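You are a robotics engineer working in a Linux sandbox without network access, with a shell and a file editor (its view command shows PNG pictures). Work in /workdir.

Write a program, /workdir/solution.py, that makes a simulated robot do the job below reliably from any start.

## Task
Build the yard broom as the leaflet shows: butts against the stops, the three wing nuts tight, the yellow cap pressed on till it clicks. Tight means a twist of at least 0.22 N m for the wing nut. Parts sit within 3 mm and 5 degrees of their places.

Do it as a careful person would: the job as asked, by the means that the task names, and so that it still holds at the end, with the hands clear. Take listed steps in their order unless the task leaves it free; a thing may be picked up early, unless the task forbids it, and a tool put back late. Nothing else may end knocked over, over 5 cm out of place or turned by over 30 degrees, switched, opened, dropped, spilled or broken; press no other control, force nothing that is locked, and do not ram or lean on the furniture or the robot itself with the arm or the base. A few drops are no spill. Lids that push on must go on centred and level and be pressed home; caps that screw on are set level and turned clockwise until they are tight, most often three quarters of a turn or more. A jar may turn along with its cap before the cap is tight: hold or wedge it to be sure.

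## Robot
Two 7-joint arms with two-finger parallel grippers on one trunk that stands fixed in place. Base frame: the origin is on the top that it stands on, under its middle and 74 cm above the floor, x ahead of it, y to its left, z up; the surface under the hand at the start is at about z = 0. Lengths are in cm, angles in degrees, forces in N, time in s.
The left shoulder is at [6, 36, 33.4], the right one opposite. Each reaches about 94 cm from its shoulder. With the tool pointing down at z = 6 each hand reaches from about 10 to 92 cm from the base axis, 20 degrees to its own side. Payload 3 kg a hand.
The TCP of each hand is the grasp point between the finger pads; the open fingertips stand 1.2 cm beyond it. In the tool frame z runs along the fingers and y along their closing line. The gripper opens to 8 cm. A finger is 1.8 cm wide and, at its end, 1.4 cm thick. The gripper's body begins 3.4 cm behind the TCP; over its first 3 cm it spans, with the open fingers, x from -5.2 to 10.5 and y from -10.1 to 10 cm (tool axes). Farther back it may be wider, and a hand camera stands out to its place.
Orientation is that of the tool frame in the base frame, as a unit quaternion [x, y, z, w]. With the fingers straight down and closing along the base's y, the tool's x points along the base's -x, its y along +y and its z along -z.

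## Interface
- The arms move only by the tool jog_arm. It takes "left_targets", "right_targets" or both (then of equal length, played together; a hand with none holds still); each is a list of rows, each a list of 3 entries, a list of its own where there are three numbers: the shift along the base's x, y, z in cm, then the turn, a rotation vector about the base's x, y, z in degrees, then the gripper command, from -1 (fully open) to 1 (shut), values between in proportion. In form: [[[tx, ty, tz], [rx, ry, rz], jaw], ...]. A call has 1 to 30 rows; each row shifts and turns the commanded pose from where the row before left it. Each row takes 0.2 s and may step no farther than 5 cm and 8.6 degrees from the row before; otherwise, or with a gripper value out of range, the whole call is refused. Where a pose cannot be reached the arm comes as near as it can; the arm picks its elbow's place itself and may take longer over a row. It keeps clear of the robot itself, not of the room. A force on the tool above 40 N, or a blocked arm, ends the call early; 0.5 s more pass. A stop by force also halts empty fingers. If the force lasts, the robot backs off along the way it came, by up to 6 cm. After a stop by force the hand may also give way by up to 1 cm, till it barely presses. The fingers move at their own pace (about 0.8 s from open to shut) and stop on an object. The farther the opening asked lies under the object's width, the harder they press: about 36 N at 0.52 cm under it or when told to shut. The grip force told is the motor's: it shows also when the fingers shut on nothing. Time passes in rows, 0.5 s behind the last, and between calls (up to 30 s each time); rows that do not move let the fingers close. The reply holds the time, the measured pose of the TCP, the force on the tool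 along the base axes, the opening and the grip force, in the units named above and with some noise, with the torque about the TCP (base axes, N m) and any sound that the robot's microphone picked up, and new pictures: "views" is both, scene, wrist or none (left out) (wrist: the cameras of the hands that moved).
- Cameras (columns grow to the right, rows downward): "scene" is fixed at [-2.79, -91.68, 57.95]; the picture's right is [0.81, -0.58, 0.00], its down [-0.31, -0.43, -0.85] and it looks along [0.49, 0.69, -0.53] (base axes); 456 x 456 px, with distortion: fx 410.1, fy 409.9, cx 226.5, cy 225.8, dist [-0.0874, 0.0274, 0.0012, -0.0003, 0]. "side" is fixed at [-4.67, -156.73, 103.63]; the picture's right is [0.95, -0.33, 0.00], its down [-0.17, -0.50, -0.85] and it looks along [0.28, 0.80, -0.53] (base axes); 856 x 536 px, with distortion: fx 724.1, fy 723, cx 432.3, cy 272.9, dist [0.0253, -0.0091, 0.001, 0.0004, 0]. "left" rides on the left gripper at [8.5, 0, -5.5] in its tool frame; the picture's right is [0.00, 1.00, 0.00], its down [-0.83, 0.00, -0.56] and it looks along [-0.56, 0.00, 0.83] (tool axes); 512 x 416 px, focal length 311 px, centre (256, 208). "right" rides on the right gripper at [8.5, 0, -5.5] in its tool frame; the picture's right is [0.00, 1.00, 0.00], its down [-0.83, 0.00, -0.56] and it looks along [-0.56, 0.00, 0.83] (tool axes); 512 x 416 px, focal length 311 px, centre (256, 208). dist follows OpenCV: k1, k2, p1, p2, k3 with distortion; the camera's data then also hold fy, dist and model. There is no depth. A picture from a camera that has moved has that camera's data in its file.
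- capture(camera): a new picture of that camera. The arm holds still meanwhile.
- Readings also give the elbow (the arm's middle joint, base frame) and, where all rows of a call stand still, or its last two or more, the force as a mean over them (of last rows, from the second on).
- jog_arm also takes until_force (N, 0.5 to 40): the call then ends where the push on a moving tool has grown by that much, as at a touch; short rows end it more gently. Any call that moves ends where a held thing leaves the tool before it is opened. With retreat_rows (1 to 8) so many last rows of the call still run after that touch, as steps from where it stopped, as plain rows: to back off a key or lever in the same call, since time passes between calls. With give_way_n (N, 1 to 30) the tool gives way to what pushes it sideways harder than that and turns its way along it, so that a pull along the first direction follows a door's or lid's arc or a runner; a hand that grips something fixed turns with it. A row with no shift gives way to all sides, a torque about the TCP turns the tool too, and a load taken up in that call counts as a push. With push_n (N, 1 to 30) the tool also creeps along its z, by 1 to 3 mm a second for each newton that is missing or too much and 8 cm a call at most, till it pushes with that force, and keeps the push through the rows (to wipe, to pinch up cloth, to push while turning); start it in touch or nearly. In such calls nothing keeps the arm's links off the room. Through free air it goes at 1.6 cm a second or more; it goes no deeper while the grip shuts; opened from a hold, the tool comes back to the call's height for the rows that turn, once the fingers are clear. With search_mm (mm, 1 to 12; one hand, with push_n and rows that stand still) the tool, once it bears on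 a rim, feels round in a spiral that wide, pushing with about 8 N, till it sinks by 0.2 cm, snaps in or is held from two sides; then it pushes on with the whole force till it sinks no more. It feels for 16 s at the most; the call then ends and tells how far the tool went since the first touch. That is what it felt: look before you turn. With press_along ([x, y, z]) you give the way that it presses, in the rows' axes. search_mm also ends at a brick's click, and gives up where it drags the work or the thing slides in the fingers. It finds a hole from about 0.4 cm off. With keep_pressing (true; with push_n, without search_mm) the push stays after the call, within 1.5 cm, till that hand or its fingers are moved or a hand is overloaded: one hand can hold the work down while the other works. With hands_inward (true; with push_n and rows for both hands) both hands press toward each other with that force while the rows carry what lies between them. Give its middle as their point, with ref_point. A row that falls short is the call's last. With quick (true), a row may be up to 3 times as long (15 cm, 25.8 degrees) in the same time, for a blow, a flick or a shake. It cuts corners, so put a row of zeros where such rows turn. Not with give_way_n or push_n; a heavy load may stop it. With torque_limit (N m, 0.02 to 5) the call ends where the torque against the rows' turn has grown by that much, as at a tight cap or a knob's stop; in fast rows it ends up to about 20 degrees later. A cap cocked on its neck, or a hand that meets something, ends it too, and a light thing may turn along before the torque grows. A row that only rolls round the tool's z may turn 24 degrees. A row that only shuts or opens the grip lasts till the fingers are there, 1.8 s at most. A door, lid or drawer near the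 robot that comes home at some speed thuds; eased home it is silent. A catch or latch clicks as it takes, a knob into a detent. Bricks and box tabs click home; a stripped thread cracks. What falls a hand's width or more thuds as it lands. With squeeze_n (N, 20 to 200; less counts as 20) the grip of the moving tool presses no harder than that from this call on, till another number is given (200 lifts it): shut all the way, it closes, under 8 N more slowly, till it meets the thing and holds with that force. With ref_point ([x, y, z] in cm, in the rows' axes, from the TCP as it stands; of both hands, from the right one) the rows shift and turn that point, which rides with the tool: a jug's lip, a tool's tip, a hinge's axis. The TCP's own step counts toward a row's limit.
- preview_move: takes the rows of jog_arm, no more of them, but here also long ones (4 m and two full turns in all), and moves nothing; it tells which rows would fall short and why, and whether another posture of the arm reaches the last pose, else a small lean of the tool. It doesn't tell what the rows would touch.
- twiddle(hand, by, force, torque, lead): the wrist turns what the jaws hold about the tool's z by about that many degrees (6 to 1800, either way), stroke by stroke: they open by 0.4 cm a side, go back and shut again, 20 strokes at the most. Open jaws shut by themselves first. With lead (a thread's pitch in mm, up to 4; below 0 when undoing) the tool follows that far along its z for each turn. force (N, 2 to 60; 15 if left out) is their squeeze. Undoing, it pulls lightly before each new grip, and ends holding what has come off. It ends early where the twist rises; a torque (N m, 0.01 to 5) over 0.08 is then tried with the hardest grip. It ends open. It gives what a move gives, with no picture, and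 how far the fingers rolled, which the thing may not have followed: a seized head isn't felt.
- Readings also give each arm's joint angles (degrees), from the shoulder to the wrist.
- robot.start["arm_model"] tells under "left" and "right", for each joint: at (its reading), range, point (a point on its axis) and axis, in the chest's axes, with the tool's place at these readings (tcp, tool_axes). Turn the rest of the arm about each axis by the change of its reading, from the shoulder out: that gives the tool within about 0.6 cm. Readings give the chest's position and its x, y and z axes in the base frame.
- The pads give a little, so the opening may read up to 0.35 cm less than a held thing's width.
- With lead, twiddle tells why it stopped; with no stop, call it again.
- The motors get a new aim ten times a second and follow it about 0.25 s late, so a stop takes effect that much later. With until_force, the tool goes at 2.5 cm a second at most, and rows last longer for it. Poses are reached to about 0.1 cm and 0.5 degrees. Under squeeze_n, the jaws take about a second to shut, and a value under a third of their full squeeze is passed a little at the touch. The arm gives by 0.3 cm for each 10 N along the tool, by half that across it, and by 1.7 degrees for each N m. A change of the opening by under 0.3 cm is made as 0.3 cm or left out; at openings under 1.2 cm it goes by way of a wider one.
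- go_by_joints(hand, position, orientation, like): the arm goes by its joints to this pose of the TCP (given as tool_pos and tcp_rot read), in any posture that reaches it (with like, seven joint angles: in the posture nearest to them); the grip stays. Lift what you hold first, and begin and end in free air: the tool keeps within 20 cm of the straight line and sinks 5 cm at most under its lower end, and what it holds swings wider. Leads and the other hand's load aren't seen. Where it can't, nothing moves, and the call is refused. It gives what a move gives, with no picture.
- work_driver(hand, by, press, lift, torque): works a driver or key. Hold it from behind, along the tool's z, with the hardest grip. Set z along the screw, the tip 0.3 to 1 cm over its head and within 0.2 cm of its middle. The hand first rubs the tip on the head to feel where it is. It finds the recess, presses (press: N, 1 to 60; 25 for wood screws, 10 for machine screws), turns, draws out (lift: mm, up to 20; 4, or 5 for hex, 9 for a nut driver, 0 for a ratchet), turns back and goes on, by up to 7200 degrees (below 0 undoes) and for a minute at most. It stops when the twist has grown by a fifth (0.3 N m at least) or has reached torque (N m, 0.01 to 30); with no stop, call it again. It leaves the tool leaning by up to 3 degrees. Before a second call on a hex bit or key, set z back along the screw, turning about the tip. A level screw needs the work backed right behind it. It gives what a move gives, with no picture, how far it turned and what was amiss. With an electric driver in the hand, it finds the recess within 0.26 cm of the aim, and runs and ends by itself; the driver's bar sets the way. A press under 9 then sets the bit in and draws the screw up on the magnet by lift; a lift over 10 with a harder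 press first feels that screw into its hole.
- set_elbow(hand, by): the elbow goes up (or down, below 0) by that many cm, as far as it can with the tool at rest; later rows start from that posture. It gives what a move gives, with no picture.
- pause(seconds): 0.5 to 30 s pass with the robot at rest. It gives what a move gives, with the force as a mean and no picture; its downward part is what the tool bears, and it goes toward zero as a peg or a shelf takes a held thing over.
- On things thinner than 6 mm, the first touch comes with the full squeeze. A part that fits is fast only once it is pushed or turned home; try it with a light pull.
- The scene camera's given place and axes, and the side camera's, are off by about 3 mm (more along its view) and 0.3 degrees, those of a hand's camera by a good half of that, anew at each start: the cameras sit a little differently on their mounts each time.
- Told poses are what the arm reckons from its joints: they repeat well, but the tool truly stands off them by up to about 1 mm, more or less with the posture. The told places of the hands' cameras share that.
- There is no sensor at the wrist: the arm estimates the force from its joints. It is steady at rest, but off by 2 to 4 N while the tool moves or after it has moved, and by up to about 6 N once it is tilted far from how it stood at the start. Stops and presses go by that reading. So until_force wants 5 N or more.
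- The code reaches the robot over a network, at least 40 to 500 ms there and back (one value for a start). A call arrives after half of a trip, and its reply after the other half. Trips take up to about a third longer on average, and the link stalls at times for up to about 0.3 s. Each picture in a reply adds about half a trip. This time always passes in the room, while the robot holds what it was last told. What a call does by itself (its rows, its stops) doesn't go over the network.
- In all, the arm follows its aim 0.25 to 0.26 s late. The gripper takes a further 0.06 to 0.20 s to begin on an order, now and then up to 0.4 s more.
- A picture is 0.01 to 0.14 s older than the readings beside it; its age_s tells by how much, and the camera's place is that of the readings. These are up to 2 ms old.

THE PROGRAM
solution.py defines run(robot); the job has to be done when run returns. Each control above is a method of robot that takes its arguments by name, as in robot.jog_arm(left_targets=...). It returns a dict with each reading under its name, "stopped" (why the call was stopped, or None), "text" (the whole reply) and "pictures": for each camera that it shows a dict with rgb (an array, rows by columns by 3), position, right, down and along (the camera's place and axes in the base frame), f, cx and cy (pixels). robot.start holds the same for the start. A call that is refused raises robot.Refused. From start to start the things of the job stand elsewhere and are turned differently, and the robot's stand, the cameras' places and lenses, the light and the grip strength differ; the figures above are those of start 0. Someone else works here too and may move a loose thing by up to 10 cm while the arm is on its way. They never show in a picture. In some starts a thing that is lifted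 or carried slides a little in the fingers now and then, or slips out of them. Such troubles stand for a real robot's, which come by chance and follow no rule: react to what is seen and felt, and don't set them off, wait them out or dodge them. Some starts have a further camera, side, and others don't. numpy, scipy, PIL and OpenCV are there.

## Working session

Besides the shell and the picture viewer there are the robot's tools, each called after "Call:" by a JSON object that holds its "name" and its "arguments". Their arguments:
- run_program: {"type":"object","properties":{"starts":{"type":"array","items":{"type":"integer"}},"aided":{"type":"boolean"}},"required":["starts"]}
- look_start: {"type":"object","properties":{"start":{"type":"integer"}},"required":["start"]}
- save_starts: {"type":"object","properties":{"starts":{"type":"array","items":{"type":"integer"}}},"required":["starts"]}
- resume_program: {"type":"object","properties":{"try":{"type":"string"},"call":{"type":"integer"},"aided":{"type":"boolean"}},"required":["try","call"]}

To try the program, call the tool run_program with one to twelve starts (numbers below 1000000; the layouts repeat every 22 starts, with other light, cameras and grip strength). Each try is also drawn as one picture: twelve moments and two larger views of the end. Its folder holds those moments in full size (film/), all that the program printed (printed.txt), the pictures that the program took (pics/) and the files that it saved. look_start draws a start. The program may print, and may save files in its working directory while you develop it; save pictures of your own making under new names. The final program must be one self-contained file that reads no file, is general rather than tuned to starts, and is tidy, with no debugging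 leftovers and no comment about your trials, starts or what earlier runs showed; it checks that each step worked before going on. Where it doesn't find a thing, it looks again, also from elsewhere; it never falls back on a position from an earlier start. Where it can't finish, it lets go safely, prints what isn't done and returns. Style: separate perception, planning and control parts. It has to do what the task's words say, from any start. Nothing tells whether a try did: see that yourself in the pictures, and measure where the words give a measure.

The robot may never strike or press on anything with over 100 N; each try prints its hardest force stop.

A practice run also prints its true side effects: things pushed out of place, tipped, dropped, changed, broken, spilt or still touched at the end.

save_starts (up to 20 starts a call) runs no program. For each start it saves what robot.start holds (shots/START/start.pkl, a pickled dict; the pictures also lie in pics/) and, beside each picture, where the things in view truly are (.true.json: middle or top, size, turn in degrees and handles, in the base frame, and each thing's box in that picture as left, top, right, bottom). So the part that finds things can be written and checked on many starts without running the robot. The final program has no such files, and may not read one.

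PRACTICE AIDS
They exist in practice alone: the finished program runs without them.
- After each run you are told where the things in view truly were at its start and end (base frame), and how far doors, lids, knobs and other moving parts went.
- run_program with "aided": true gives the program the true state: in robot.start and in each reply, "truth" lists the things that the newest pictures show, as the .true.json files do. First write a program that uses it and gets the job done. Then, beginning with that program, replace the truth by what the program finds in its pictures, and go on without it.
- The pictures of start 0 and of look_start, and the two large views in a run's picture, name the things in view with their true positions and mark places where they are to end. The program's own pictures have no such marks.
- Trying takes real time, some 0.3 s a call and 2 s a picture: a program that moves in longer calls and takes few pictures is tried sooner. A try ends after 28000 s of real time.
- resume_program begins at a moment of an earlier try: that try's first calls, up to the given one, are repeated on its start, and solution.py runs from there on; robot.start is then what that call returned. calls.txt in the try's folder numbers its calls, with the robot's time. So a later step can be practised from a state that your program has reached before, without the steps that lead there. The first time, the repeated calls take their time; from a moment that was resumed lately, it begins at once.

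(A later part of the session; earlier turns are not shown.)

Call:
{"name": "run_program", "arguments": {"starts": [121,142,140,105,107,109,110,116,119,124,125,126]}}

```text
start 121: the program ran to its end; ended at 2350 s after 1512 calls; force stops 0; side effects: none; picture: runs/051_start121/film.png
truly, at the start (base frame, cm): grooved broom shell middle [31.4, 9.6, 2.4], turned -10.0 degrees; broom bundle middle [18.3, -32.7, 1.2], turned -83.0 degrees; broom bundle middle [25.4, -41.6, 1.2], turned -90.0 degrees; broom bundle middle [31.2, -40.9, 1.2], turned -92.0 degrees; broom bundle middle [36.4, -41.0, 1.2], turned -90.0 degrees; broom bundle middle [41.2, -41.0, 1.2], turned -90.0 degrees; broom bundle middle [46.0, -41.0, 1.2], turned -90.0 degrees; broom bundle middle [50.8, -41.0, 1.2], turned -90.0 degrees; broom bundle middle [58.1, -36.3, 1.2], turned -85.0 degrees; broom handle middle [40.7, -13.4, 1.2], turned 176.0 degrees; handle grip middle [15.8, -10.4, 5.5], turned -12.0 degrees; clamp bar middle [51.5, 7.6, 2.2], turned 4.0 degrees; broom head cover middle [66.3, 37.5, 1.1], turned 172.0 degrees; washer middle [45.2, 18.7, 1.8], turned 94.0 degrees; washer middle [45.5, 13.7, 1.8], turned 94.0 degrees; washer middle [45.8, 8.8, 1.8], turned 94.0 degrees
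truly, at the end (base frame, cm): grooved broom shell middle [31.9, -11.2, 2.4], turned -70.0 degrees; broom bundle middle [16.5, 1.4, 1.5], turned -177.0 degrees; broom bundle middle [24.5, 5.1, 1.5], turned 154.0 degrees; broom bundle middle [19.1, 2.7, 1.5], turned 172.0 degrees; broom bundle middle [32.9, 7.8, 1.5], turned 149.0 degrees; broom bundle middle [21.8, 3.9, 1.5], turned 162.0 degrees; broom bundle middle [35.7, 8.5, 1.5], turned 151.0 degrees; broom bundle middle [30.1, 7.0, 1.5], turned 144.0 degrees; broom bundle middle [27.2, 6.1, 1.5], turned 150.0 degrees; broom handle middle [38.0, -27.8, 1.7], turned -156.0 degrees; handle grip middle [41.2, -36.2, 1.6], turned -159.0 degrees; clamp bar middle [30.5, -7.6, 2.5], turned -70.0 degrees; broom head cover middle [31.9, -11.1, 3.8], turned -70.0 degrees; washer middle [20.6, -11.1, 3.4], turned 78.0 degrees; washer middle [33.3, -15.1, 3.4], turned 77.0 degrees; washer middle [40.5, -3.8, 3.4], turned 80.0 degrees
done

start 142: the program ran to its end; ended at 2995 s after 1831 calls; force stops 0; side effects: none; picture: runs/051_start142/film.png
truly, at the start (base frame, cm): grooved broom shell middle [25.0, 13.2, 2.4], turned 35.0 degrees; broom bundle middle [21.0, -30.9, 1.2], turned -93.0 degrees; broom bundle middle [26.8, -31.0, 1.2], turned -90.0 degrees; broom bundle middle [31.6, -31.0, 1.2], turned -90.0 degrees; broom bundle middle [36.4, -31.0, 1.2], turned -90.0 degrees; broom bundle middle [41.2, -31.0, 1.2], turned -90.0 degrees; broom bundle middle [46.0, -31.0, 1.2], turned -90.0 degrees; broom bundle middle [50.8, -31.0, 1.2], turned -90.0 degrees; broom bundle middle [55.6, -31.0, 1.2], turned -90.0 degrees; broom handle middle [39.8, -4.3, 1.2], turned 179.0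 degrees; handle grip middle [61.0, -29.3, 5.5], turned 21.0 degrees; clamp bar middle [47.6, 13.9, 2.2], turned 1.0 degrees; broom head cover middle [60.0, 44.3, 1.1], turned 24.0 degrees; washer middle [41.7, 25.2, 1.8], turned 91.0 degrees; washer middle [41.8, 20.2, 1.8], turned 91.0 degrees; washer middle [41.9, 15.2, 1.8], turned 91.0 degrees
truly, at the end (base frame, cm): grooved broom shell middle [42.4, -16.7, 2.4], turned -35.0 degrees; broom bundle middle [23.7, -12.7, 1.5], turned -133.0 degrees; broom bundle middle [34.1, 1.3, 1.5], turned -161.0 degrees; broom bundle middle [28.6, -5.3, 1.5], turned -153.0 degrees; broom bundle middle [26.9, -7.8, 1.5], turned -145.0 degrees; broom bundle middle [30.4, -3.0, 1.5], turned -160.0 degrees; broom bundle middle [32.2, -0.8, 1.5], turned -161.0 degrees; broom bundle middle [22.2, -15.2, 1.5], turned -123.0 degrees; broom bundle middle [25.3, -10.3, 1.5], turned -140.0 degrees; broom handle middle [56.9, -26.9, 1.7], turned -120.0 degrees; handle grip middle [64.3, -32.1, 1.6], turned 55.0 degrees; clamp bar middle [39.2, -14.6, 2.5], turned -35.0 degrees; broom head cover middle [42.3, -16.7, 3.8], turned -35.0 degrees; washer middle [45.8, -19.1, 3.4], turned 79.0 degrees; washer middle [33.0, -23.1, 3.4], turned 86.0 degrees; washer middle [45.2, -5.8, 3.4], turned 84.0 degrees
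Trouble: there is no room to build the broom.
Trouble: the wing nut has slid in the fingers.
Trouble: the wing nut slipped out of the fingers.
done

start 140: the program ran to its end; ended at 3081 s after 1780 calls; force stops 0; side effects: none; picture: runs/051_start140/film.png
truly, at the start (base frame, cm): grooved broom shell middle [31.3, 48.6, 2.4], turned 153.0 degrees; broom bundle middle [12.0, -2.8, 1.2], turned -99.0 degrees; broom bundle middle [19.3, -8.9, 1.2], turned -90.0 degrees; broom bundle middle [27.4, -14.1, 1.2], turned -92.0 degrees; broom bundle middle [34.5, -14.8, 1.2], turned -92.0 degrees; broom bundle middle [39.7, -11.8, 1.2], turned -90.0 degrees; broom bundle middle [46.0, -11.0, 1.2], turned -90.0 degrees; broom bundle middle [50.8, -12.1, 1.2], turned -90.0 degrees; broom bundle middle [58.3, -12.9, 1.2], turned -99.0 degrees; broom handle middle [37.6, 16.3, 1.2], turned 178.0 degrees; handle grip middle [30.7, 29.9, 5.5], turned -8.0 degrees; clamp bar middle [57.2, 35.0, 2.2], turned 1.0 degrees; broom head cover middle [65.3, 62.6, 1.1], turned -67.0 degrees; washer middle [51.4, 46.5, 1.8], turned 91.0 degrees; washer middle [51.5, 41.5, 1.8], turned 91.0 degrees; washer middle [51.6, 36.5, 1.8], turned 91.0 degrees
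truly, at the end (base frame, cm): grooved broom shell middle [41.1, 15.4, 2.4], turned 97.0 degrees; broom bundle middle [54.8, -3.7, 1.5], turned 20.0 degrees; broom bundle middle [50.7, -1.1, 1.5], turned 10.0 degrees; broom bundle middle [47.9, -1.6, 1.5], turned 0.0 degrees; broom bundle middle [33.3, -2.9, 1.5], turned -25.0 degrees; broom bundle middle [36.2, -2.9, 1.5], turned -25.0 degrees; broom bundle middle [42.2, -2.4, 1.5], turned -24.0 degrees; broom bundle middle [39.2, -2.7, 1.5], turned 4.0 degrees; broom bundle middle [45.0, -2.1, 1.5], turned -171.0 degrees; broom handle middle [38.9, 33.0, 1.7], turned 21.0 degrees; handle grip middle [37.7, 41.9, 1.6], turned -173.0 degrees; clamp bar middle [41.7, 11.7, 2.5], turned -83.0 degrees; broom head cover middle [41.1, 15.3, 3.8], turned 97.0 degrees; washer middle [40.6, 19.5, 3.4], turned -131.0 degrees; washer middle [52.2, 12.8, 3.4], turned -23.0 degrees; washer middle [31.1, 10.1, 3.3], turned -170.0 degrees
Trouble: the handle slipped out of the fingers.
Trouble: the bundle slipped out of the fingers.
Trouble: the wing nut has slid in the fingers.
Trouble: the wing nut has slid in the fingers.
done

start 105: the program ran to its end; ended at 2127 s after 1101 calls; force stops 0; side effects: none; picture: runs/051_start105/film.png
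truly, at the start (base frame, cm): grooved broom shell middle [35.6, 53.8, 2.4], turned -173.0 degrees; broom bundle middle [13.6, -7.1, 1.2], turned -81.0 degrees; broom bundle middle [25.5, -3.2, 1.2], turned -92.0 degrees; broom bundle middle [31.6, -11.0, 1.2], turned -90.0 degrees; broom bundle middle [36.4, -11.0, 1.2], turned -90.0 degrees; broom bundle middle [41.2, -9.6, 1.2], turned -90.0 degrees; broom bundle middle [46.1, -12.3, 1.2], turned -89.0 degrees; broom bundle middle [50.8, -11.0, 1.2], turned -90.0 degrees; broom bundle middle [58.3, -10.1, 1.2], turned -92.0 degrees; broom handle middle [40.2, 18.0, 1.2], turned -178.0 degrees; handle grip middle [32.6, 24.9, 5.5], turned 19.0 degrees; clamp bar middle [58.3, 37.0, 2.2], turned 9.0 degrees; broom head cover middle [61.7, 66.6, 1.1], turned 29.0 degrees; washer middle [51.1, 47.6, 1.8], turned 99.0 degrees; washer middle [51.8, 42.6, 1.8], turned 99.0 degrees; washer middle [52.6, 37.7, 1.8], turned 99.0 degrees
truly, at the end (base frame, cm): grooved broom shell middle [42.3, 17.4, 2.4], turned 90.0 degrees; broom bundle middle [52.6, 0.2, 1.5], turned 10.0 degrees; broom bundle middle [32.1, 0.2, 1.5], turned -33.0 degrees; broom bundle middle [49.7, -0.1, 1.5], turned 1.0 degrees; broom bundle middle [34.9, -0.1, 1.5], turned -32.0 degrees; broom bundle middle [37.9, -0.4, 1.5], turned -30.0 degrees; broom bundle middle [43.9, -0.5, 1.5], turned -17.0 degrees; broom bundle middle [41.0, -0.5, 1.5], turned -28.0 degrees; broom bundle middle [46.8, -0.4, 1.5], turned -8.0 degrees; broom handle middle [42.3, 35.0, 1.7], turned 8.0 degrees; handle grip middle [42.3, 44.1, 1.6], turned 0.0 degrees; clamp bar middle [42.3, 13.5, 2.5], turned 90.0 degrees; broom head cover middle [42.3, 17.3, 3.8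], turned 90.0 degrees; washer middle [42.3, 21.5, 3.4], turned -35.0 degrees; washer middle [52.8, 13.4, 3.4], turned 179.0 degrees; washer middle [31.6, 13.5, 3.3], turned 179.0 degrees
done

start 107: the program ran to its end; ended at 2394 s after 1360 calls; force stops 2, the hardest at 49 N; side effects: none; picture: runs/051_start107/film.png
truly, at the start (base frame, cm): grooved broom shell middle [31.0, 40.8, 2.4], turned -103.0 degrees; broom bundle middle [13.9, -10.5, 1.2], turned -72.0 degrees; broom bundle middle [25.5, -9.9, 1.2], turned -89.0 degrees; broom bundle middle [31.6, -11.7, 1.2], turned -91.0 degrees; broom bundle middle [36.4, -11.0, 1.2], turned -90.0 degrees; broom bundle middle [41.0, -13.2, 1.2], turned -90.0 degrees; broom bundle middle [46.0, -11.0, 1.2], turned -90.0 degrees; broom bundle middle [50.8, -11.0, 1.2], turned -90.0 degrees; broom bundle middle [60.5, -7.8, 1.2], turned -93.0 degrees; broom handle middle [28.0, 19.5, 1.2], turned -170.0 degrees; handle grip middle [11.2, 11.7, 5.5], turned 39.0 degrees; clamp bar middle [55.9, 34.5, 2.2], turned 0.0 degrees; broom head cover middle [50.1, 64.4, 1.1], turned 179.0 degrees; washer middle [50.3, 46.0, 1.8], turned 90.0 degrees; washer middle [50.3, 41.0, 1.8], turned 90.0 degrees; washer middle [50.3, 36.0, 1.8], turned 90.0 degrees
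truly, at the end (base frame, cm): grooved broom shell middle [40.1, 15.1, 2.4], turned 95.0 degrees; broom bundle middle [51.7, -1.1, 1.5], turned 11.0 degrees; broom bundle middle [46.0, -2.2, 1.5], turned -6.0 degrees; broom bundle middle [31.4, -2.9, 1.5], turned -31.0 degrees; broom bundle middle [34.4, -2.9, 1.5], turned -31.0 degrees; broom bundle middle [37.3, -2.9, 1.5], turned -28.0 degrees; broom bundle middle [40.2, -2.8, 1.5], turned -24.0 degrees; broom bundle middle [43.1, -2.5, 1.5], turned -15.0 degrees; broom bundle middle [48.9, -1.7, 1.5], turned 2.0 degrees; broom handle middle [38.6, 32.7, 1.7], turned 9.0 degrees; handle grip middle [37.9, 41.7, 1.6], turned -176.0 degrees; clamp bar middle [40.5, 11.3, 2.5], turned -85.0 degrees; broom head cover middle [40.1, 15.0, 3.8], turned 95.0 degrees; washer middle [39.7, 19.2, 3.4], turned -31.0 degrees; washer middle [51.0, 12.1, 3.4], turned -25.0 degrees; washer middle [29.9, 10.2, 3.4], turned -174.0 degrees
Trouble: the grip is not where it was.
done

start 109: the program ran to its end; ended at 3244 s after 1844 calls; force stops 0; side effects: none; picture: runs/051_start109/film.png
truly, at the start (base frame, cm): grooved broom shell middle [37.8, 54.3, 2.4], turned 9.0 degrees; broom bundle middle [20.7, -8.4, 1.2], turned -89.0 degrees; broom bundle middle [13.7, -3.5, 1.2], turned -96.0 degrees; broom bundle middle [29.7, -15.3, 1.2], turned -85.0 degrees; broom bundle middle [36.4, -11.0, 1.2], turned -90.0 degrees; broom bundle middle [41.2, -11.0, 1.2], turned -90.0 degrees; broom bundle middle [46.0, -11.0, 1.2], turned -90.0 degrees; broom bundle middle [50.8, -11.0, 1.2], turned -90.0 degrees; broom bundle middle [58.7, -4.2, 1.2], turned -88.0 degrees; broom handle middle [38.5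, 16.5, 1.2], turned -180.0 degrees; handle grip middle [27.9, 33.1, 5.5], turned -175.0 degrees; clamp bar middle [57.5, 36.0, 2.2], turned -5.0 degrees; broom head cover middle [59.6, 66.5, 1.1], turned 4.0 degrees; washer middle [53.0, 47.9, 1.8], turned 85.0 degrees; washer middle [52.5, 43.0, 1.8], turned 85.0 degrees; washer middle [52.1, 38.0, 1.8], turned 85.0 degrees
truly, at the end (base frame, cm): grooved broom shell middle [42.1, 15.1, 2.4], turned 98.0 degrees; broom bundle middle [48.9, -1.8, 1.5], turned 0.0 degrees; broom bundle middle [54.6, -0.5, 1.5], turned 18.0 degrees; broom bundle middle [51.8, -1.2, 1.5], turned 9.0 degrees; broom bundle middle [34.4, -3.2, 1.5], turned -25.0 degrees; broom bundle middle [37.3, -3.2, 1.5], turned -25.0 degrees; broom bundle middle [40.1, -3.1, 1.5], turned -26.0 degrees; broom bundle middle [43.2, -2.7, 1.5], turned -24.0 degrees; broom bundle middle [46.1, -2.3, 1.5], turned -11.0 degrees; broom handle middle [39.8, 32.7, 1.7], turned 6.0 degrees; handle grip middle [38.6, 41.6, 1.6], turned -173.0 degrees; broom head cover middle [42.1, 15.1, 3.8], turned 98.0 degrees; washer middle [41.6, 19.2, 3.4], turned -25.0 degrees; washer middle [53.1, 12.6, 3.4], turned -22.0 degrees; washer middle [32.1, 9.8, 3.3], turned -21.0 degrees; hanging cap middle [37.6, 49.3, 1.7], turned -177.0 degrees
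Trouble: a grip is not to be found.
Trouble: a grip is not to be found.
Trouble: a grip is not to be found.
Trouble: a grip is not to be found.
Trouble: a grip is not to be found.
Trouble: a grip is not to be found.
Trouble: a grip is not to be found.
Trouble: a grip is not to be found.
Trouble: a grip is not to be found.
Trouble: the fingers missed the wing nut.
Trouble: the fingers missed the wing nut.
Trouble: the wing nut does not lie as it did.
done

start 110: the program ran to its end; ended at 2231 s after 1380 calls; force stops 0; side effects: none; picture: runs/051_start110/film.png
truly, at the start (base frame, cm): grooved broom shell middle [31.6, 7.3, 2.4], turned 165.0 degrees; broom bundle middle [18.3, -41.6, 1.2], turned -89.0 degrees; broom bundle middle [25.6, -41.7, 1.2], turned -86.0 degrees; broom bundle middle [31.6, -39.5, 1.2], turned -90.0 degrees; broom bundle middle [36.2, -40.4, 1.2], turned -90.0 degrees; broom bundle middle [41.2, -41.0, 1.2], turned -90.0 degrees; broom bundle middle [46.0, -41.0, 1.2], turned -90.0 degrees; broom bundle middle [50.8, -41.0, 1.2], turned -90.0 degrees; broom bundle middle [56.5, -34.4, 1.2], turned -90.0 degrees; broom handle middle [38.5, -13.5, 1.2], turned -180.0 degrees; handle grip middle [45.6, -19.1, 5.5], turned -115.0 degrees; clamp bar middle [57.2, 4.3, 2.2], turned 3.0 degrees; broom head cover middle [64.5, 36.4, 1.1], turned 19.0 degrees; washer middle [51.0, 15.5, 1.8], turned 93.0 degrees; washer middle [51.3, 10.5, 1.8], turned 93.0 degrees; washer middle [51.6, 5.5, 1.8], turned 93.0 degrees
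truly, at the end (base frame, cm): grooved broom shell middle [36.0, 3.5, 2.4], turned -86.0 degrees; broom bundle middle [30.5, 20.8, 1.5], turned 175.0 degrees; broom bundle middle [27.6, 20.4, 1.5], turned -178.0 degrees; broom bundle middle [24.8, 19.9, 1.5], turned -168.0 degrees; broom bundle middle [39.3, 21.4, 1.5], turned 151.0 degrees; broom bundle middle [36.3, 21.4, 1.5], turned 156.0 degrees; broom bundle middle [33.4, 21.2, 1.5], turned 164.0 degrees; broom bundle middle [42.2, 21.5, 1.5], turned 149.0 degrees; broom bundle middle [45.1, 21.3, 1.5], turned 149.0 degrees; broom handle middle [37.2, -14.1, 1.7], turned -172.0 degrees; handle grip middle [37.8, -23.1, 1.6], turned 4.0 degrees; clamp bar middle [35.7, 7.4, 2.5], turned -86.0 degrees; broom head cover middle [35.9, 3.6, 3.8], turned -86.0 degrees; washer middle [25.1, 6.7, 3.4], turned 92.0 degrees; washer middle [36.2, -0.7, 3.4], turned -40.0 degrees; washer middle [46.3, 8.1, 3.4], turned 89.0 degrees
Trouble: the washer slipped out of the fingers.
Trouble: the wing nut slipped out of the fingers.
done

start 116: the program ran to its end; ended at 2202 s after 1475 calls; force stops 0; side effects: none; picture: runs/051_start116/film.png
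truly, at the start (base frame, cm): grooved broom shell middle [25.6, 5.3, 2.4], turned -89.0 degrees; broom bundle middle [17.5, -38.1, 1.2], turned -85.0 degrees; broom bundle middle [25.5, -41.5, 1.2], turned -87.0 degrees; broom bundle middle [31.6, -41.0, 1.2], turned -90.0 degrees; broom bundle middle [36.4, -41.0, 1.2], turned -90.0 degrees; broom bundle middle [41.2, -41.0, 1.2], turned -90.0 degrees; broom bundle middle [46.0, -41.0, 1.2], turned -90.0 degrees; broom bundle middle [50.8, -41.0, 1.2], turned -90.0 degrees; broom bundle middle [60.8, -34.2, 1.2], turned -88.0 degrees; broom handle middle [33.6, -12.3, 1.2], turned -179.0 degrees; handle grip middle [27.8, -18.2, 5.5], turned -27.0 degrees; clamp bar middle [56.7, 7.6, 2.2], turned -12.0 degrees; broom head cover middle [54.7, 32.1, 1.1], turned -89.0 degrees; washer middle [53.7, 20.0, 1.8], turned 78.0 degrees; washer middle [52.6, 15.1, 1.8], turned 78.0 degrees; washer middle [51.6, 10.2, 1.8], turned 78.0 degrees
truly, at the end (base frame, cm): grooved broom shell middle [34.6, -1.1, 2.4], turned -55.0 degrees; broom bundle middle [18.4, 8.8, 1.5], turned -149.0 degrees; broom bundle middle [20.6, 10.7, 1.5], turned -155.0 degrees; broom bundle middle [22.9, 12.5, 1.5], turned -164.0 degrees; broom bundle middle [27.8, 15.9, 1.5], turned -177.0 degrees; broom bundle middle [30.4, 17.3, 1.5], turned -179.0 degrees; broom bundle middle [25.3, 14.1, 1.5], turned -175.0 degrees; broom bundle middle [33.0, 18.7, 1.5], turned -178.0 degrees; broom bundle middle [16.3, 6.9, 1.5], turned -135.0 degrees; broom handle middle [44.9, -15.5, 1.7], turned -143.0 degrees; handle grip middle [50.1, -22.8, 1.6], turned -145.0 degrees; clamp bar middle [32.4, 2.1, 2.5], turned -55.0 degrees; broom head cover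 middle [34.5, -1.1, 3.8], turned -55.0 degrees; washer middle [37.0, -4.5, 3.4], turned 62.0 degrees; washer middle [23.7, -4.0, 3.4], turned 65.0 degrees; washer middle [41.0, 8.2, 3.4], turned 65.0 degrees
Trouble: the fingers missed the wing nut.
Trouble: the cap is not where it was.
done

start 119: the program ran to its end; ended at 1773 s after 1022 calls; force stops 0; side effects: none; picture: runs/051_start119/film.png
truly, at the start (base frame, cm): grooved broom shell middle [31.0, 38.9, 2.4], turned 38.0 degrees; broom bundle middle [16.5, -9.1, 1.2], turned -73.0 degrees; broom bundle middle [26.8, -11.0, 1.2], turned -90.0 degrees; broom bundle middle [31.6, -11.0, 1.2], turned -90.0 degrees; broom bundle middle [36.4, -11.0, 1.2], turned -90.0 degrees; broom bundle middle [41.2, -11.0, 1.2], turned -90.0 degrees; broom bundle middle [46.0, -11.0, 1.2], turned -90.0 degrees; broom bundle middle [50.8, -11.0, 1.2], turned -90.0 degrees; broom bundle middle [60.3, -11.8, 1.2], turned -91.0 degrees; broom handle middle [34.4, 15.9, 1.2], turned -177.0 degrees; handle grip middle [58.3, 13.7, 5.5], turned -69.0 degrees; clamp bar middle [56.0, 33.9, 2.2], turned 4.0 degrees; broom head cover middle [46.2, 69.1, 1.1], turned 101.0 degrees; washer middle [49.7, 45.0, 1.8], turned 94.0 degrees; washer middle [50.0, 40.0, 1.8], turned 94.0 degrees; washer middle [50.3, 35.0, 1.8], turned 94.0 degrees
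truly, at the end (base frame, cm): grooved broom shell middle [37.2, 15.1, 2.4], turned 90.0 degrees; broom bundle middle [47.3, -2.1, 1.5], turned -175.0 degrees; broom bundle middle [44.5, -2.4, 1.5], turned -48.0 degrees; broom bundle middle [27.0, -2.0, 1.5], turned -40.0 degrees; broom bundle middle [29.8, -2.3, 1.5], turned -45.0 degrees; broom bundle middle [32.7, -2.6, 1.5], turned -58.0 degrees; broom bundle middle [35.7, -2.7, 1.5], turned -65.0 degrees; broom bundle middle [38.7, -2.7, 1.5], turned -45.0 degrees; broom bundle middle [41.6, -2.6, 1.5], turned -20.0 degrees; broom handle middle [37.3, 32.8, 1.7], turned 55.0 degrees; handle grip middle [37.3, 41.8, 1.6], turned 0.0 degrees; clamp bar middle [37.2, 11.2, 2.5], turned 90.0 degrees; broom head cover middle [37.2, 15.0, 3.8], turned 90.0 degrees; washer middle [37.2, 19.3, 3.4], turned -42.0 degrees; washer middle [47.7, 11.1, 3.4], turned -30.0 degrees; washer middle [26.5, 11.2, 3.3], turned -180.0 degrees
done

start 124: the program ran to its end; ended at 2182 s after 1149 calls; force stops 0; side effects: none; picture: runs/051_start124/film.png
truly, at the start (base frame, cm): grooved broom shell middle [33.2, 33.5, 2.4], turned -86.0 degrees; broom bundle middle [12.9, -1.3, 1.2], turned -91.0 degrees; broom bundle middle [22.4, -6.4, 1.2], turned -95.0 degrees; broom bundle middle [30.9, -15.8, 1.2], turned -93.0 degrees; broom bundle middle [36.4, -11.0, 1.2], turned -90.0 degrees; broom bundle middle [41.2, -11.0, 1.2], turned -90.0 degrees; broom bundle middle [46.0, -11.0, 1.2], turned -90.0 degrees; broom bundle middle [50.8, -11.0, 1.2], turned -90.0 degrees; broom bundle middle [61.4, -8.3, 1.2], turned -87.0 degrees; broom handle middle [38.2, 17.8, 1.2], turned -179.0 degrees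; handle grip middle [45.8, 12.3, 5.5], turned -97.0 degrees; clamp bar middle [55.9, 34.5, 2.2], turned 0.0 degrees; broom head cover middle [53.9, 64.6, 1.1], turned 40.0 degrees; washer middle [50.3, 46.0, 1.8], turned 90.0 degrees; washer middle [50.3, 41.0, 1.8], turned 90.0 degrees; washer middle [50.3, 36.0, 1.8], turned 90.0 degrees
truly, at the end (base frame, cm): grooved broom shell middle [41.1, 14.3, 2.4], turned 91.0 degrees; broom bundle middle [51.5, -2.6, 1.5], turned 8.0 degrees; broom bundle middle [45.7, -3.3, 1.5], turned -6.0 degrees; broom bundle middle [31.1, -3.0, 1.5], turned -32.0 degrees; broom bundle middle [34.0, -3.3, 1.5], turned -31.0 degrees; broom bundle middle [39.9, -3.5, 1.5], turned -24.0 degrees; broom bundle middle [36.9, -3.5, 1.5], turned -28.0 degrees; broom bundle middle [42.8, -3.5, 1.5], turned -15.0 degrees; broom bundle middle [48.6, -3.0, 1.5], turned 0.0 degrees; broom handle middle [40.8, 32.0, 1.7], turned 4.0 degrees; handle grip middle [40.6, 41.0, 1.6], turned -179.0 degrees; clamp bar middle [41.2, 10.5, 2.5], turned 91.0 degrees; broom head cover middle [41.1, 14.3, 3.8], turned 91.0 degrees; washer middle [41.0, 18.5, 3.4], turned -29.0 degrees; washer middle [51.7, 10.6, 3.4], turned -29.0 degrees; washer middle [30.5, 10.2, 3.4], turned -179.0 degrees
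done

start 125: the program ran to its end; ended at 2374 s after 1507 calls; force stops 0; side effects: none; picture: runs/051_start125/film.png
truly, at the start (base frame, cm): grooved broom shell middle [24.9, 13.5, 2.4], turned -75.0 degrees; broom bundle middle [17.8, -33.5, 1.2], turned -81.0 degrees; broom bundle middle [26.2, -30.7, 1.2], turned -92.0 degrees; broom bundle middle [31.6, -31.0, 1.2], turned -90.0 degrees; broom bundle middle [36.4, -31.0, 1.2], turned -90.0 degrees; broom bundle middle [41.5, -29.2, 1.2], turned -90.0 degrees; broom bundle middle [46.0, -31.0, 1.2], turned -90.0 degrees; broom bundle middle [50.8, -31.0, 1.2], turned -90.0 degrees; broom bundle middle [58.9, -27.3, 1.2], turned -87.0 degrees; broom handle middle [29.6, -2.3, 1.2], turned 176.0 degrees; handle grip middle [44.9, -7.7, 5.5], turned -89.0 degrees; clamp bar middle [58.4, 14.8, 2.2], turned -3.0 degrees; broom head cover middle [49.5, 48.7, 1.1], turned 63.0 degrees; washer middle [53.3, 26.6, 1.8], turned 87.0 degrees; washer middle [53.1, 21.6, 1.8], turned 87.0 degrees; washer middle [52.9, 16.6, 1.8], turned 87.0 degrees
truly, at the end (base frame, cm): grooved broom shell middle [32.8, 9.4, 2.4], turned 74.0 degrees; broom bundle middle [29.3, -8.2, 1.5], turned -33.0 degrees; broom bundle middle [20.9, -5.4, 1.5], turned -50.0 degrees; broom bundle middle [18.2, -4.3, 1.5], turned -50.0 degrees; broom bundle middle [23.6, -6.4, 1.5], turned -47.0 degrees; broom bundle middle [26.5, -7.4, 1.5], turned -17.0 degrees; broom bundle middle [32.2, -8.9, 1.5], turned -23.0 degrees; broom bundle middle [35.0, -9.5, 1.5], turned -16.0 degrees; broom bundle middle [37.9, -10.0, 1.5], turned -8.0 degrees; broom handle middle [37.7, 26.4, 1.7], turned -10.0 degrees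; handle grip middle [40.2, 35.0, 1.6], turned 164.0 degrees; clamp bar middle [31.7, 5.7, 2.5], turned 74.0 degrees; broom head cover middle [32.7, 9.3, 3.8], turned 74.0 degrees; washer middle [41.8, 2.7, 3.4], turned 163.0 degrees; washer middle [33.9, 13.4, 3.4], turned 159.0 degrees; washer middle [21.4, 8.5, 3.3], turned -151.0 degrees
Trouble: the bundle slipped out of the fingers.
Trouble: the washer slipped out of the fingers.
Trouble: the washer has slid in the fingers.
done

start 126: the program ran to its end; ended at 2321 s after 1194 calls; force stops 0; side effects: none; picture: runs/051_start126/film.png
truly, at the start (base frame, cm): grooved broom shell middle [32.3, 43.1, 2.4], turned -54.0 degrees; broom bundle middle [12.1, 0.2, 1.2], turned -86.0 degrees; broom bundle middle [21.7, -1.7, 1.2], turned -87.0 degrees; broom bundle middle [29.6, -1.5, 1.2], turned -84.0 degrees; broom bundle middle [36.4, -1.0, 1.2], turned -90.0 degrees; broom bundle middle [41.2, -1.0, 1.2], turned -90.0 degrees; broom bundle middle [46.0, -1.0, 1.2], turned -90.0 degrees; broom bundle middle [50.8, -1.0, 1.2], turned -90.0 degrees; broom bundle middle [59.3, 4.7, 1.2], turned -85.0 degrees; broom handle middle [39.0, 25.8, 1.2], turned 178.0 degrees; handle grip middle [34.3, 20.2, 5.5], turned -121.0 degrees; clamp bar middle [55.9, 44.5, 2.2], turned 0.0 degrees; broom head cover middle [55.2, 77.0, 1.1], turned -109.0 degrees; washer middle [50.3, 56.0, 1.8], turned 90.0 degrees; washer middle [50.3, 51.0, 1.8], turned 90.0 degrees; washer middle [50.3, 46.0, 1.8], turned 90.0 degrees
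truly, at the end (base frame, cm): grooved broom shell middle [40.3, 25.3, 2.4], turned 90.0 degrees; broom bundle middle [47.4, 7.7, 1.5], turned -1.0 degrees; broom bundle middle [50.3, 8.0, 1.5], turned 9.0 degrees; broom bundle middle [29.9, 8.2, 1.5], turned -36.0 degrees; broom bundle middle [32.8, 7.8, 1.5], turned -36.0 degrees; broom bundle middle [38.7, 7.4, 1.5], turned -28.0 degrees; broom bundle middle [35.6, 7.6, 1.5], turned -34.0 degrees; broom bundle middle [41.6, 7.4, 1.5], turned -19.0 degrees; broom bundle middle [44.5, 7.5, 1.5], turned -9.0 degrees; broom handle middle [40.3, 42.9, 1.7], turned 5.0 degrees; handle grip middle [40.4, 51.9, 1.6], turned 180.0 degrees; clamp bar middle [40.3, 21.4, 2.5], turned -91.0 degrees; broom head cover middle [40.2, 25.2, 3.8], turned 90.0 degrees; washer middle [40.3, 29.4, 3.4], turned -127.0 degrees; washer middle [50.9, 21.2, 3.4], turned -30.0 degrees; washer middle [29.6, 21.4, 3.4], turned -180.0 degrees
Trouble: the washer slipped out of the fingers.
Trouble: the wing nut slipped out of the fingers.
Trouble: the fingers missed the wing nut.
Trouble: the fingers met something over the wing nut.
done
```

```bash
cd /workdir; cat dev/geo.py; for s in 121 142 140 105 107 109 110 116 119 124 125 126; do echo "== $s"; grep -h "^TIES\|^ASKEW\|^END\|^FORCED\|^tight after" runs/051_start$s/log.txt | cut -c1-75 | sed 's/\[\([^]]*\)\] 1\.[0-9]* (.*//' | tr '\n' ';' | sed 's/ASKEW \(-\?[0-9]\.[0-9][0-9]\)[0-9]*/A\1/g; s/tight after \([0-9]*\) \(-\?[0-9]*\)\.[0-9]* [^;]*/T\1:\2/g'; echo; done
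```

```text
"""geo.py: lines 'start | w1x w1y w2x w2y w3x w3y | 8 bundles x y | handle x y grip x y' -> errors in the shell's frame"""
import sys, numpy as np
for line in sys.stdin:
    if not line.strip(): continue
    s,w,b,h=[np.array(p.split(),float) for p in line.split('|')]
    w=w.reshape(3,2); b=b.reshape(-1,2); h=h.reshape(-1,2)
    k=np.argmin(np.linalg.norm(w-w.mean(0),axis=1)); a,c=np.delete(w,k,0); ey=(a-c)/np.linalg.norm(a-c); ex=np.array([ey[1],-ey[0]])
    if ex@(w[k]-a)<0: ex,ey=-ex,-ey
    o=w.mean(0)+ex*(3.915*2-4.195)/3; loc=lambda p:(p-o)@np.array([ex,ey]).T
    q=loc(b); q=q[np.argsort(q[:,1])]-(52.9,0); ang=np.radians((np.arange(8)-3.5)*2.37)
    print(int(s[0]),'along',np.round(np.linalg.norm(q,axis=1)-70.78,2),'across',np.round(q[:,1]-70.78*np.sin(ang),2),'handle/grip',np.round(loc(h)-[(17.6,0),(26.6,0)],2).ravel())
== 121
TIES [-0.12, -0.09, -0.12, -0.13, -0.11, -0.11, -0.12, -0.03] 1048;A2.04;A0.21;A-0.12;T2:151;T1:57;TIES [0.01, -0.03, -0.05, -0.1, -0.1, -0.08, -0.09, -0.08] 1203;A-0.19;T2:38;T0:46;T1:8;T0:32;T0:35;T0:31;T0:31;A-0.01;END [] cpu 114 wall min 86;
== 142
TIES [-0.13, -0.16, -0.14, -0.15, -0.16, -0.17, -0.15, -0.15] 1397;A0.62;A-0.40;T3:30;T2:38;TIES [-0.11, -0.11, -0.13, -0.14, -0.09, 0.11, -0.05, -0.13] 1527;A0.34;A-0.16;T2:25;T0:33;T0:32;T0:32;A-0.08;END [] cpu 176 wall min 106;
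== 140
TIES [0.24, 0.86, 0.97, 0.09, 1.18, 0.96, 0.61, 1.44] 869;TIES [0.19, 0.57, 0.56, 0.05, 0.65, 0.64, 0.27, 0.83] 892;A-2.91;A-0.66;A-0.59;T3:40;T2:32;TIES [-0.05, 0.65, 0.29, 0.09, 0.37, 0.65, 0.1, 0.52] 1026;A-0.22;TIES [-0.12, 0.52, 0.07, -0.02, 0.26, 0.57, -0.06, 0.43] 1111;TIES [-0.14, 0.28, -0.17, -0.03, -0.15, 0.31, -0.16, 0.01] 1130;A-0.62;T3:61;T3:32;TIES [-0.17, 0.25, -0.01, -0.02, 0.03, 0.33, -0.19, 0.01] 1203;A0.26;A-0.00;TIES [-0.15, 0.01, -0.18, -0.15, -0.13, 0.15, -0.18, -0.06] 1315;TIES [-0.17, -0.14, -0.17, -0.17, -0.16, -0.07, -0.16, -0.15] 1330;A-1.11;A0.34;A-0.02;T3:66;T2:120;TIES [-0.16, -0.12, -0.16, -0.16, -0.12, -0.05, -0.18, -0.13] 1461;A1.17;A0.20;A-0.29;T2:31;T0:32;T1:-60;T0:33;T0:33;T0:32;T0:30;A-0.03;END [] cpu 124 wall min 147;
== 105
TIES [-0.15, -0.13, -0.12, -0.17, -0.15, -0.11, -0.13, -0.14] 693;A-0.79;A0.29;A0.07;A-0.54;T3:82;T1:188;TIES [-0.09, -0.11, -0.11, -0.09, -0.15, -0.06, -0.14, -0.13] 852;A0.24;A0.01;T1:155;T0:5;T0:5;T0:35;A0.19;END [] cpu 99 wall min 85;
== 107
TIES [-0.04, -0.14, -0.13, -0.1, -0.14, -0.14, 0.03, 0.04] 808;TIES [-0.16, -0.09, -0.16, -0.17, -0.15, -0.16, -0.17, -0.15] 831;A-0.96;A-0.62;T3:46;T2:32;TIES [-0.18, -0.07, -0.08, -0.16, -0.18, -0.05, -0.14, -0.13] 932;FORCED redo; gap was -0.05142583375321941;A-0.55;TIES [-0.14, -0.12, -0.12, -0.11, -0.14, -0.12, -0.08, -0.1] 1016;A-1.60;A-0.34;T3:35;T3:14;TIES [-0.15, -0.11, -0.09, -0.09, -0.13, -0.15, -0.11, -0.08] 1117;A0.24;A-0.20;T1:188;T0:33;T0:32;T0:38;A-0.27;END [] cpu 132 wall min 101;
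== 109
TIES [-0.09, -0.12, -0.08, -0.16, -0.11, 0.1, -0.13, -0.15] 1513;TIES [-0.14, -0.13, -0.13, -0.13, -0.15, -0.03, -0.16, -0.14] 1536;A0.02;T3:76;T2:34;TIES [-0.15, -0.13, -0.13, -0.01, -0.12, 0.02, -0.13, -0.04] 1602;A0.19;A0.02;T1:183;T0:33;T0:31;T0:37;A0.12;END [] cpu 333 wall min 99;
== 110
TIES [-0.13, -0.1, -0.09, -0.11, -0.08, -0.11, -0.12, -0.11] 987;A-0.13;T3:53;T2:32;TIES [-0.14, -0.15, 0.03, 0.01, -0.13, -0.06, -0.11, -0.15] 1080;A-0.05;T2:31;T0:32;T0:33;T0:33;A0.04;END [] cpu 117 wall min 83;
== 116
TIES [-0.12, -0.12, -0.15, -0.12, -0.11, -0.08, -0.15, -0.13] 1083;A-0.14;T3:71;T1:211;TIES [-0.11, -0.12, -0.07, -0.06, 0.04, -0.08, -0.1, -0.09] 1172;A0.25;A0.03;T2:32;T0:32;T0:32;T0:34;A0.13;END [] cpu 128 wall min 81;
== 119
TIES [-0.13, -0.13, -0.14, -0.13, -0.13, -0.12, -0.11, -0.13] 669;A1.06;A-0.07;T3:74;T2:31;TIES [-0.05, -0.15, -0.1, -0.05, -0.07, -0.07, -0.12, -0.15] 778;A0.37;A-0.04;T2:20;T0:32;T0:31;T0:51;A0.20;END [] cpu 82 wall min 72;
== 124
TIES [-0.12, -0.14, -0.11, -0.12, -0.1, -0.12, -0.13, -0.12] 718;A0.15;A-0.19;T3:48;T2:30;TIES [-0.05, -0.14, -0.07, -0.11, -0.09, -0.13, -0.08, -0.05] 818;A0.15;A0.01;T1:161;T0:35;T0:31;T0:32;A-0.82;A-0.47;A-0.52;A-0.25;END [] cpu 112 wall min 97;
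== 125
TIES [-0.13, -0.16, -0.13, -0.16, -0.17, -0.08, -0.19, -0.16] 1033;A-1.16;A-0.36;T3:62;T2:48;TIES [-0.17, -0.14, -0.15, -0.02, -0.13, -0.08, -0.17, -0.01] 1162;A-0.40;T2:15;T0:30;T0:32;T0:30;A-0.47;A-0.40;A-0.18;END [] cpu 101 wall min 96;
== 126
TIES [-0.13, -0.12, -0.14, -0.12, -0.16, -0.13, -0.13, -0.14] 870;A-1.24;A-0.64;T3:68;T2:31;TIES [-0.07, -0.06, -0.05, -0.13, -0.15, -0.14, -0.12, -0.12] 969;A0.35;A-0.38;T2:37;T0:32;T0:33;T0:32;A0.02;END [] cpu 235 wall min 90;
```

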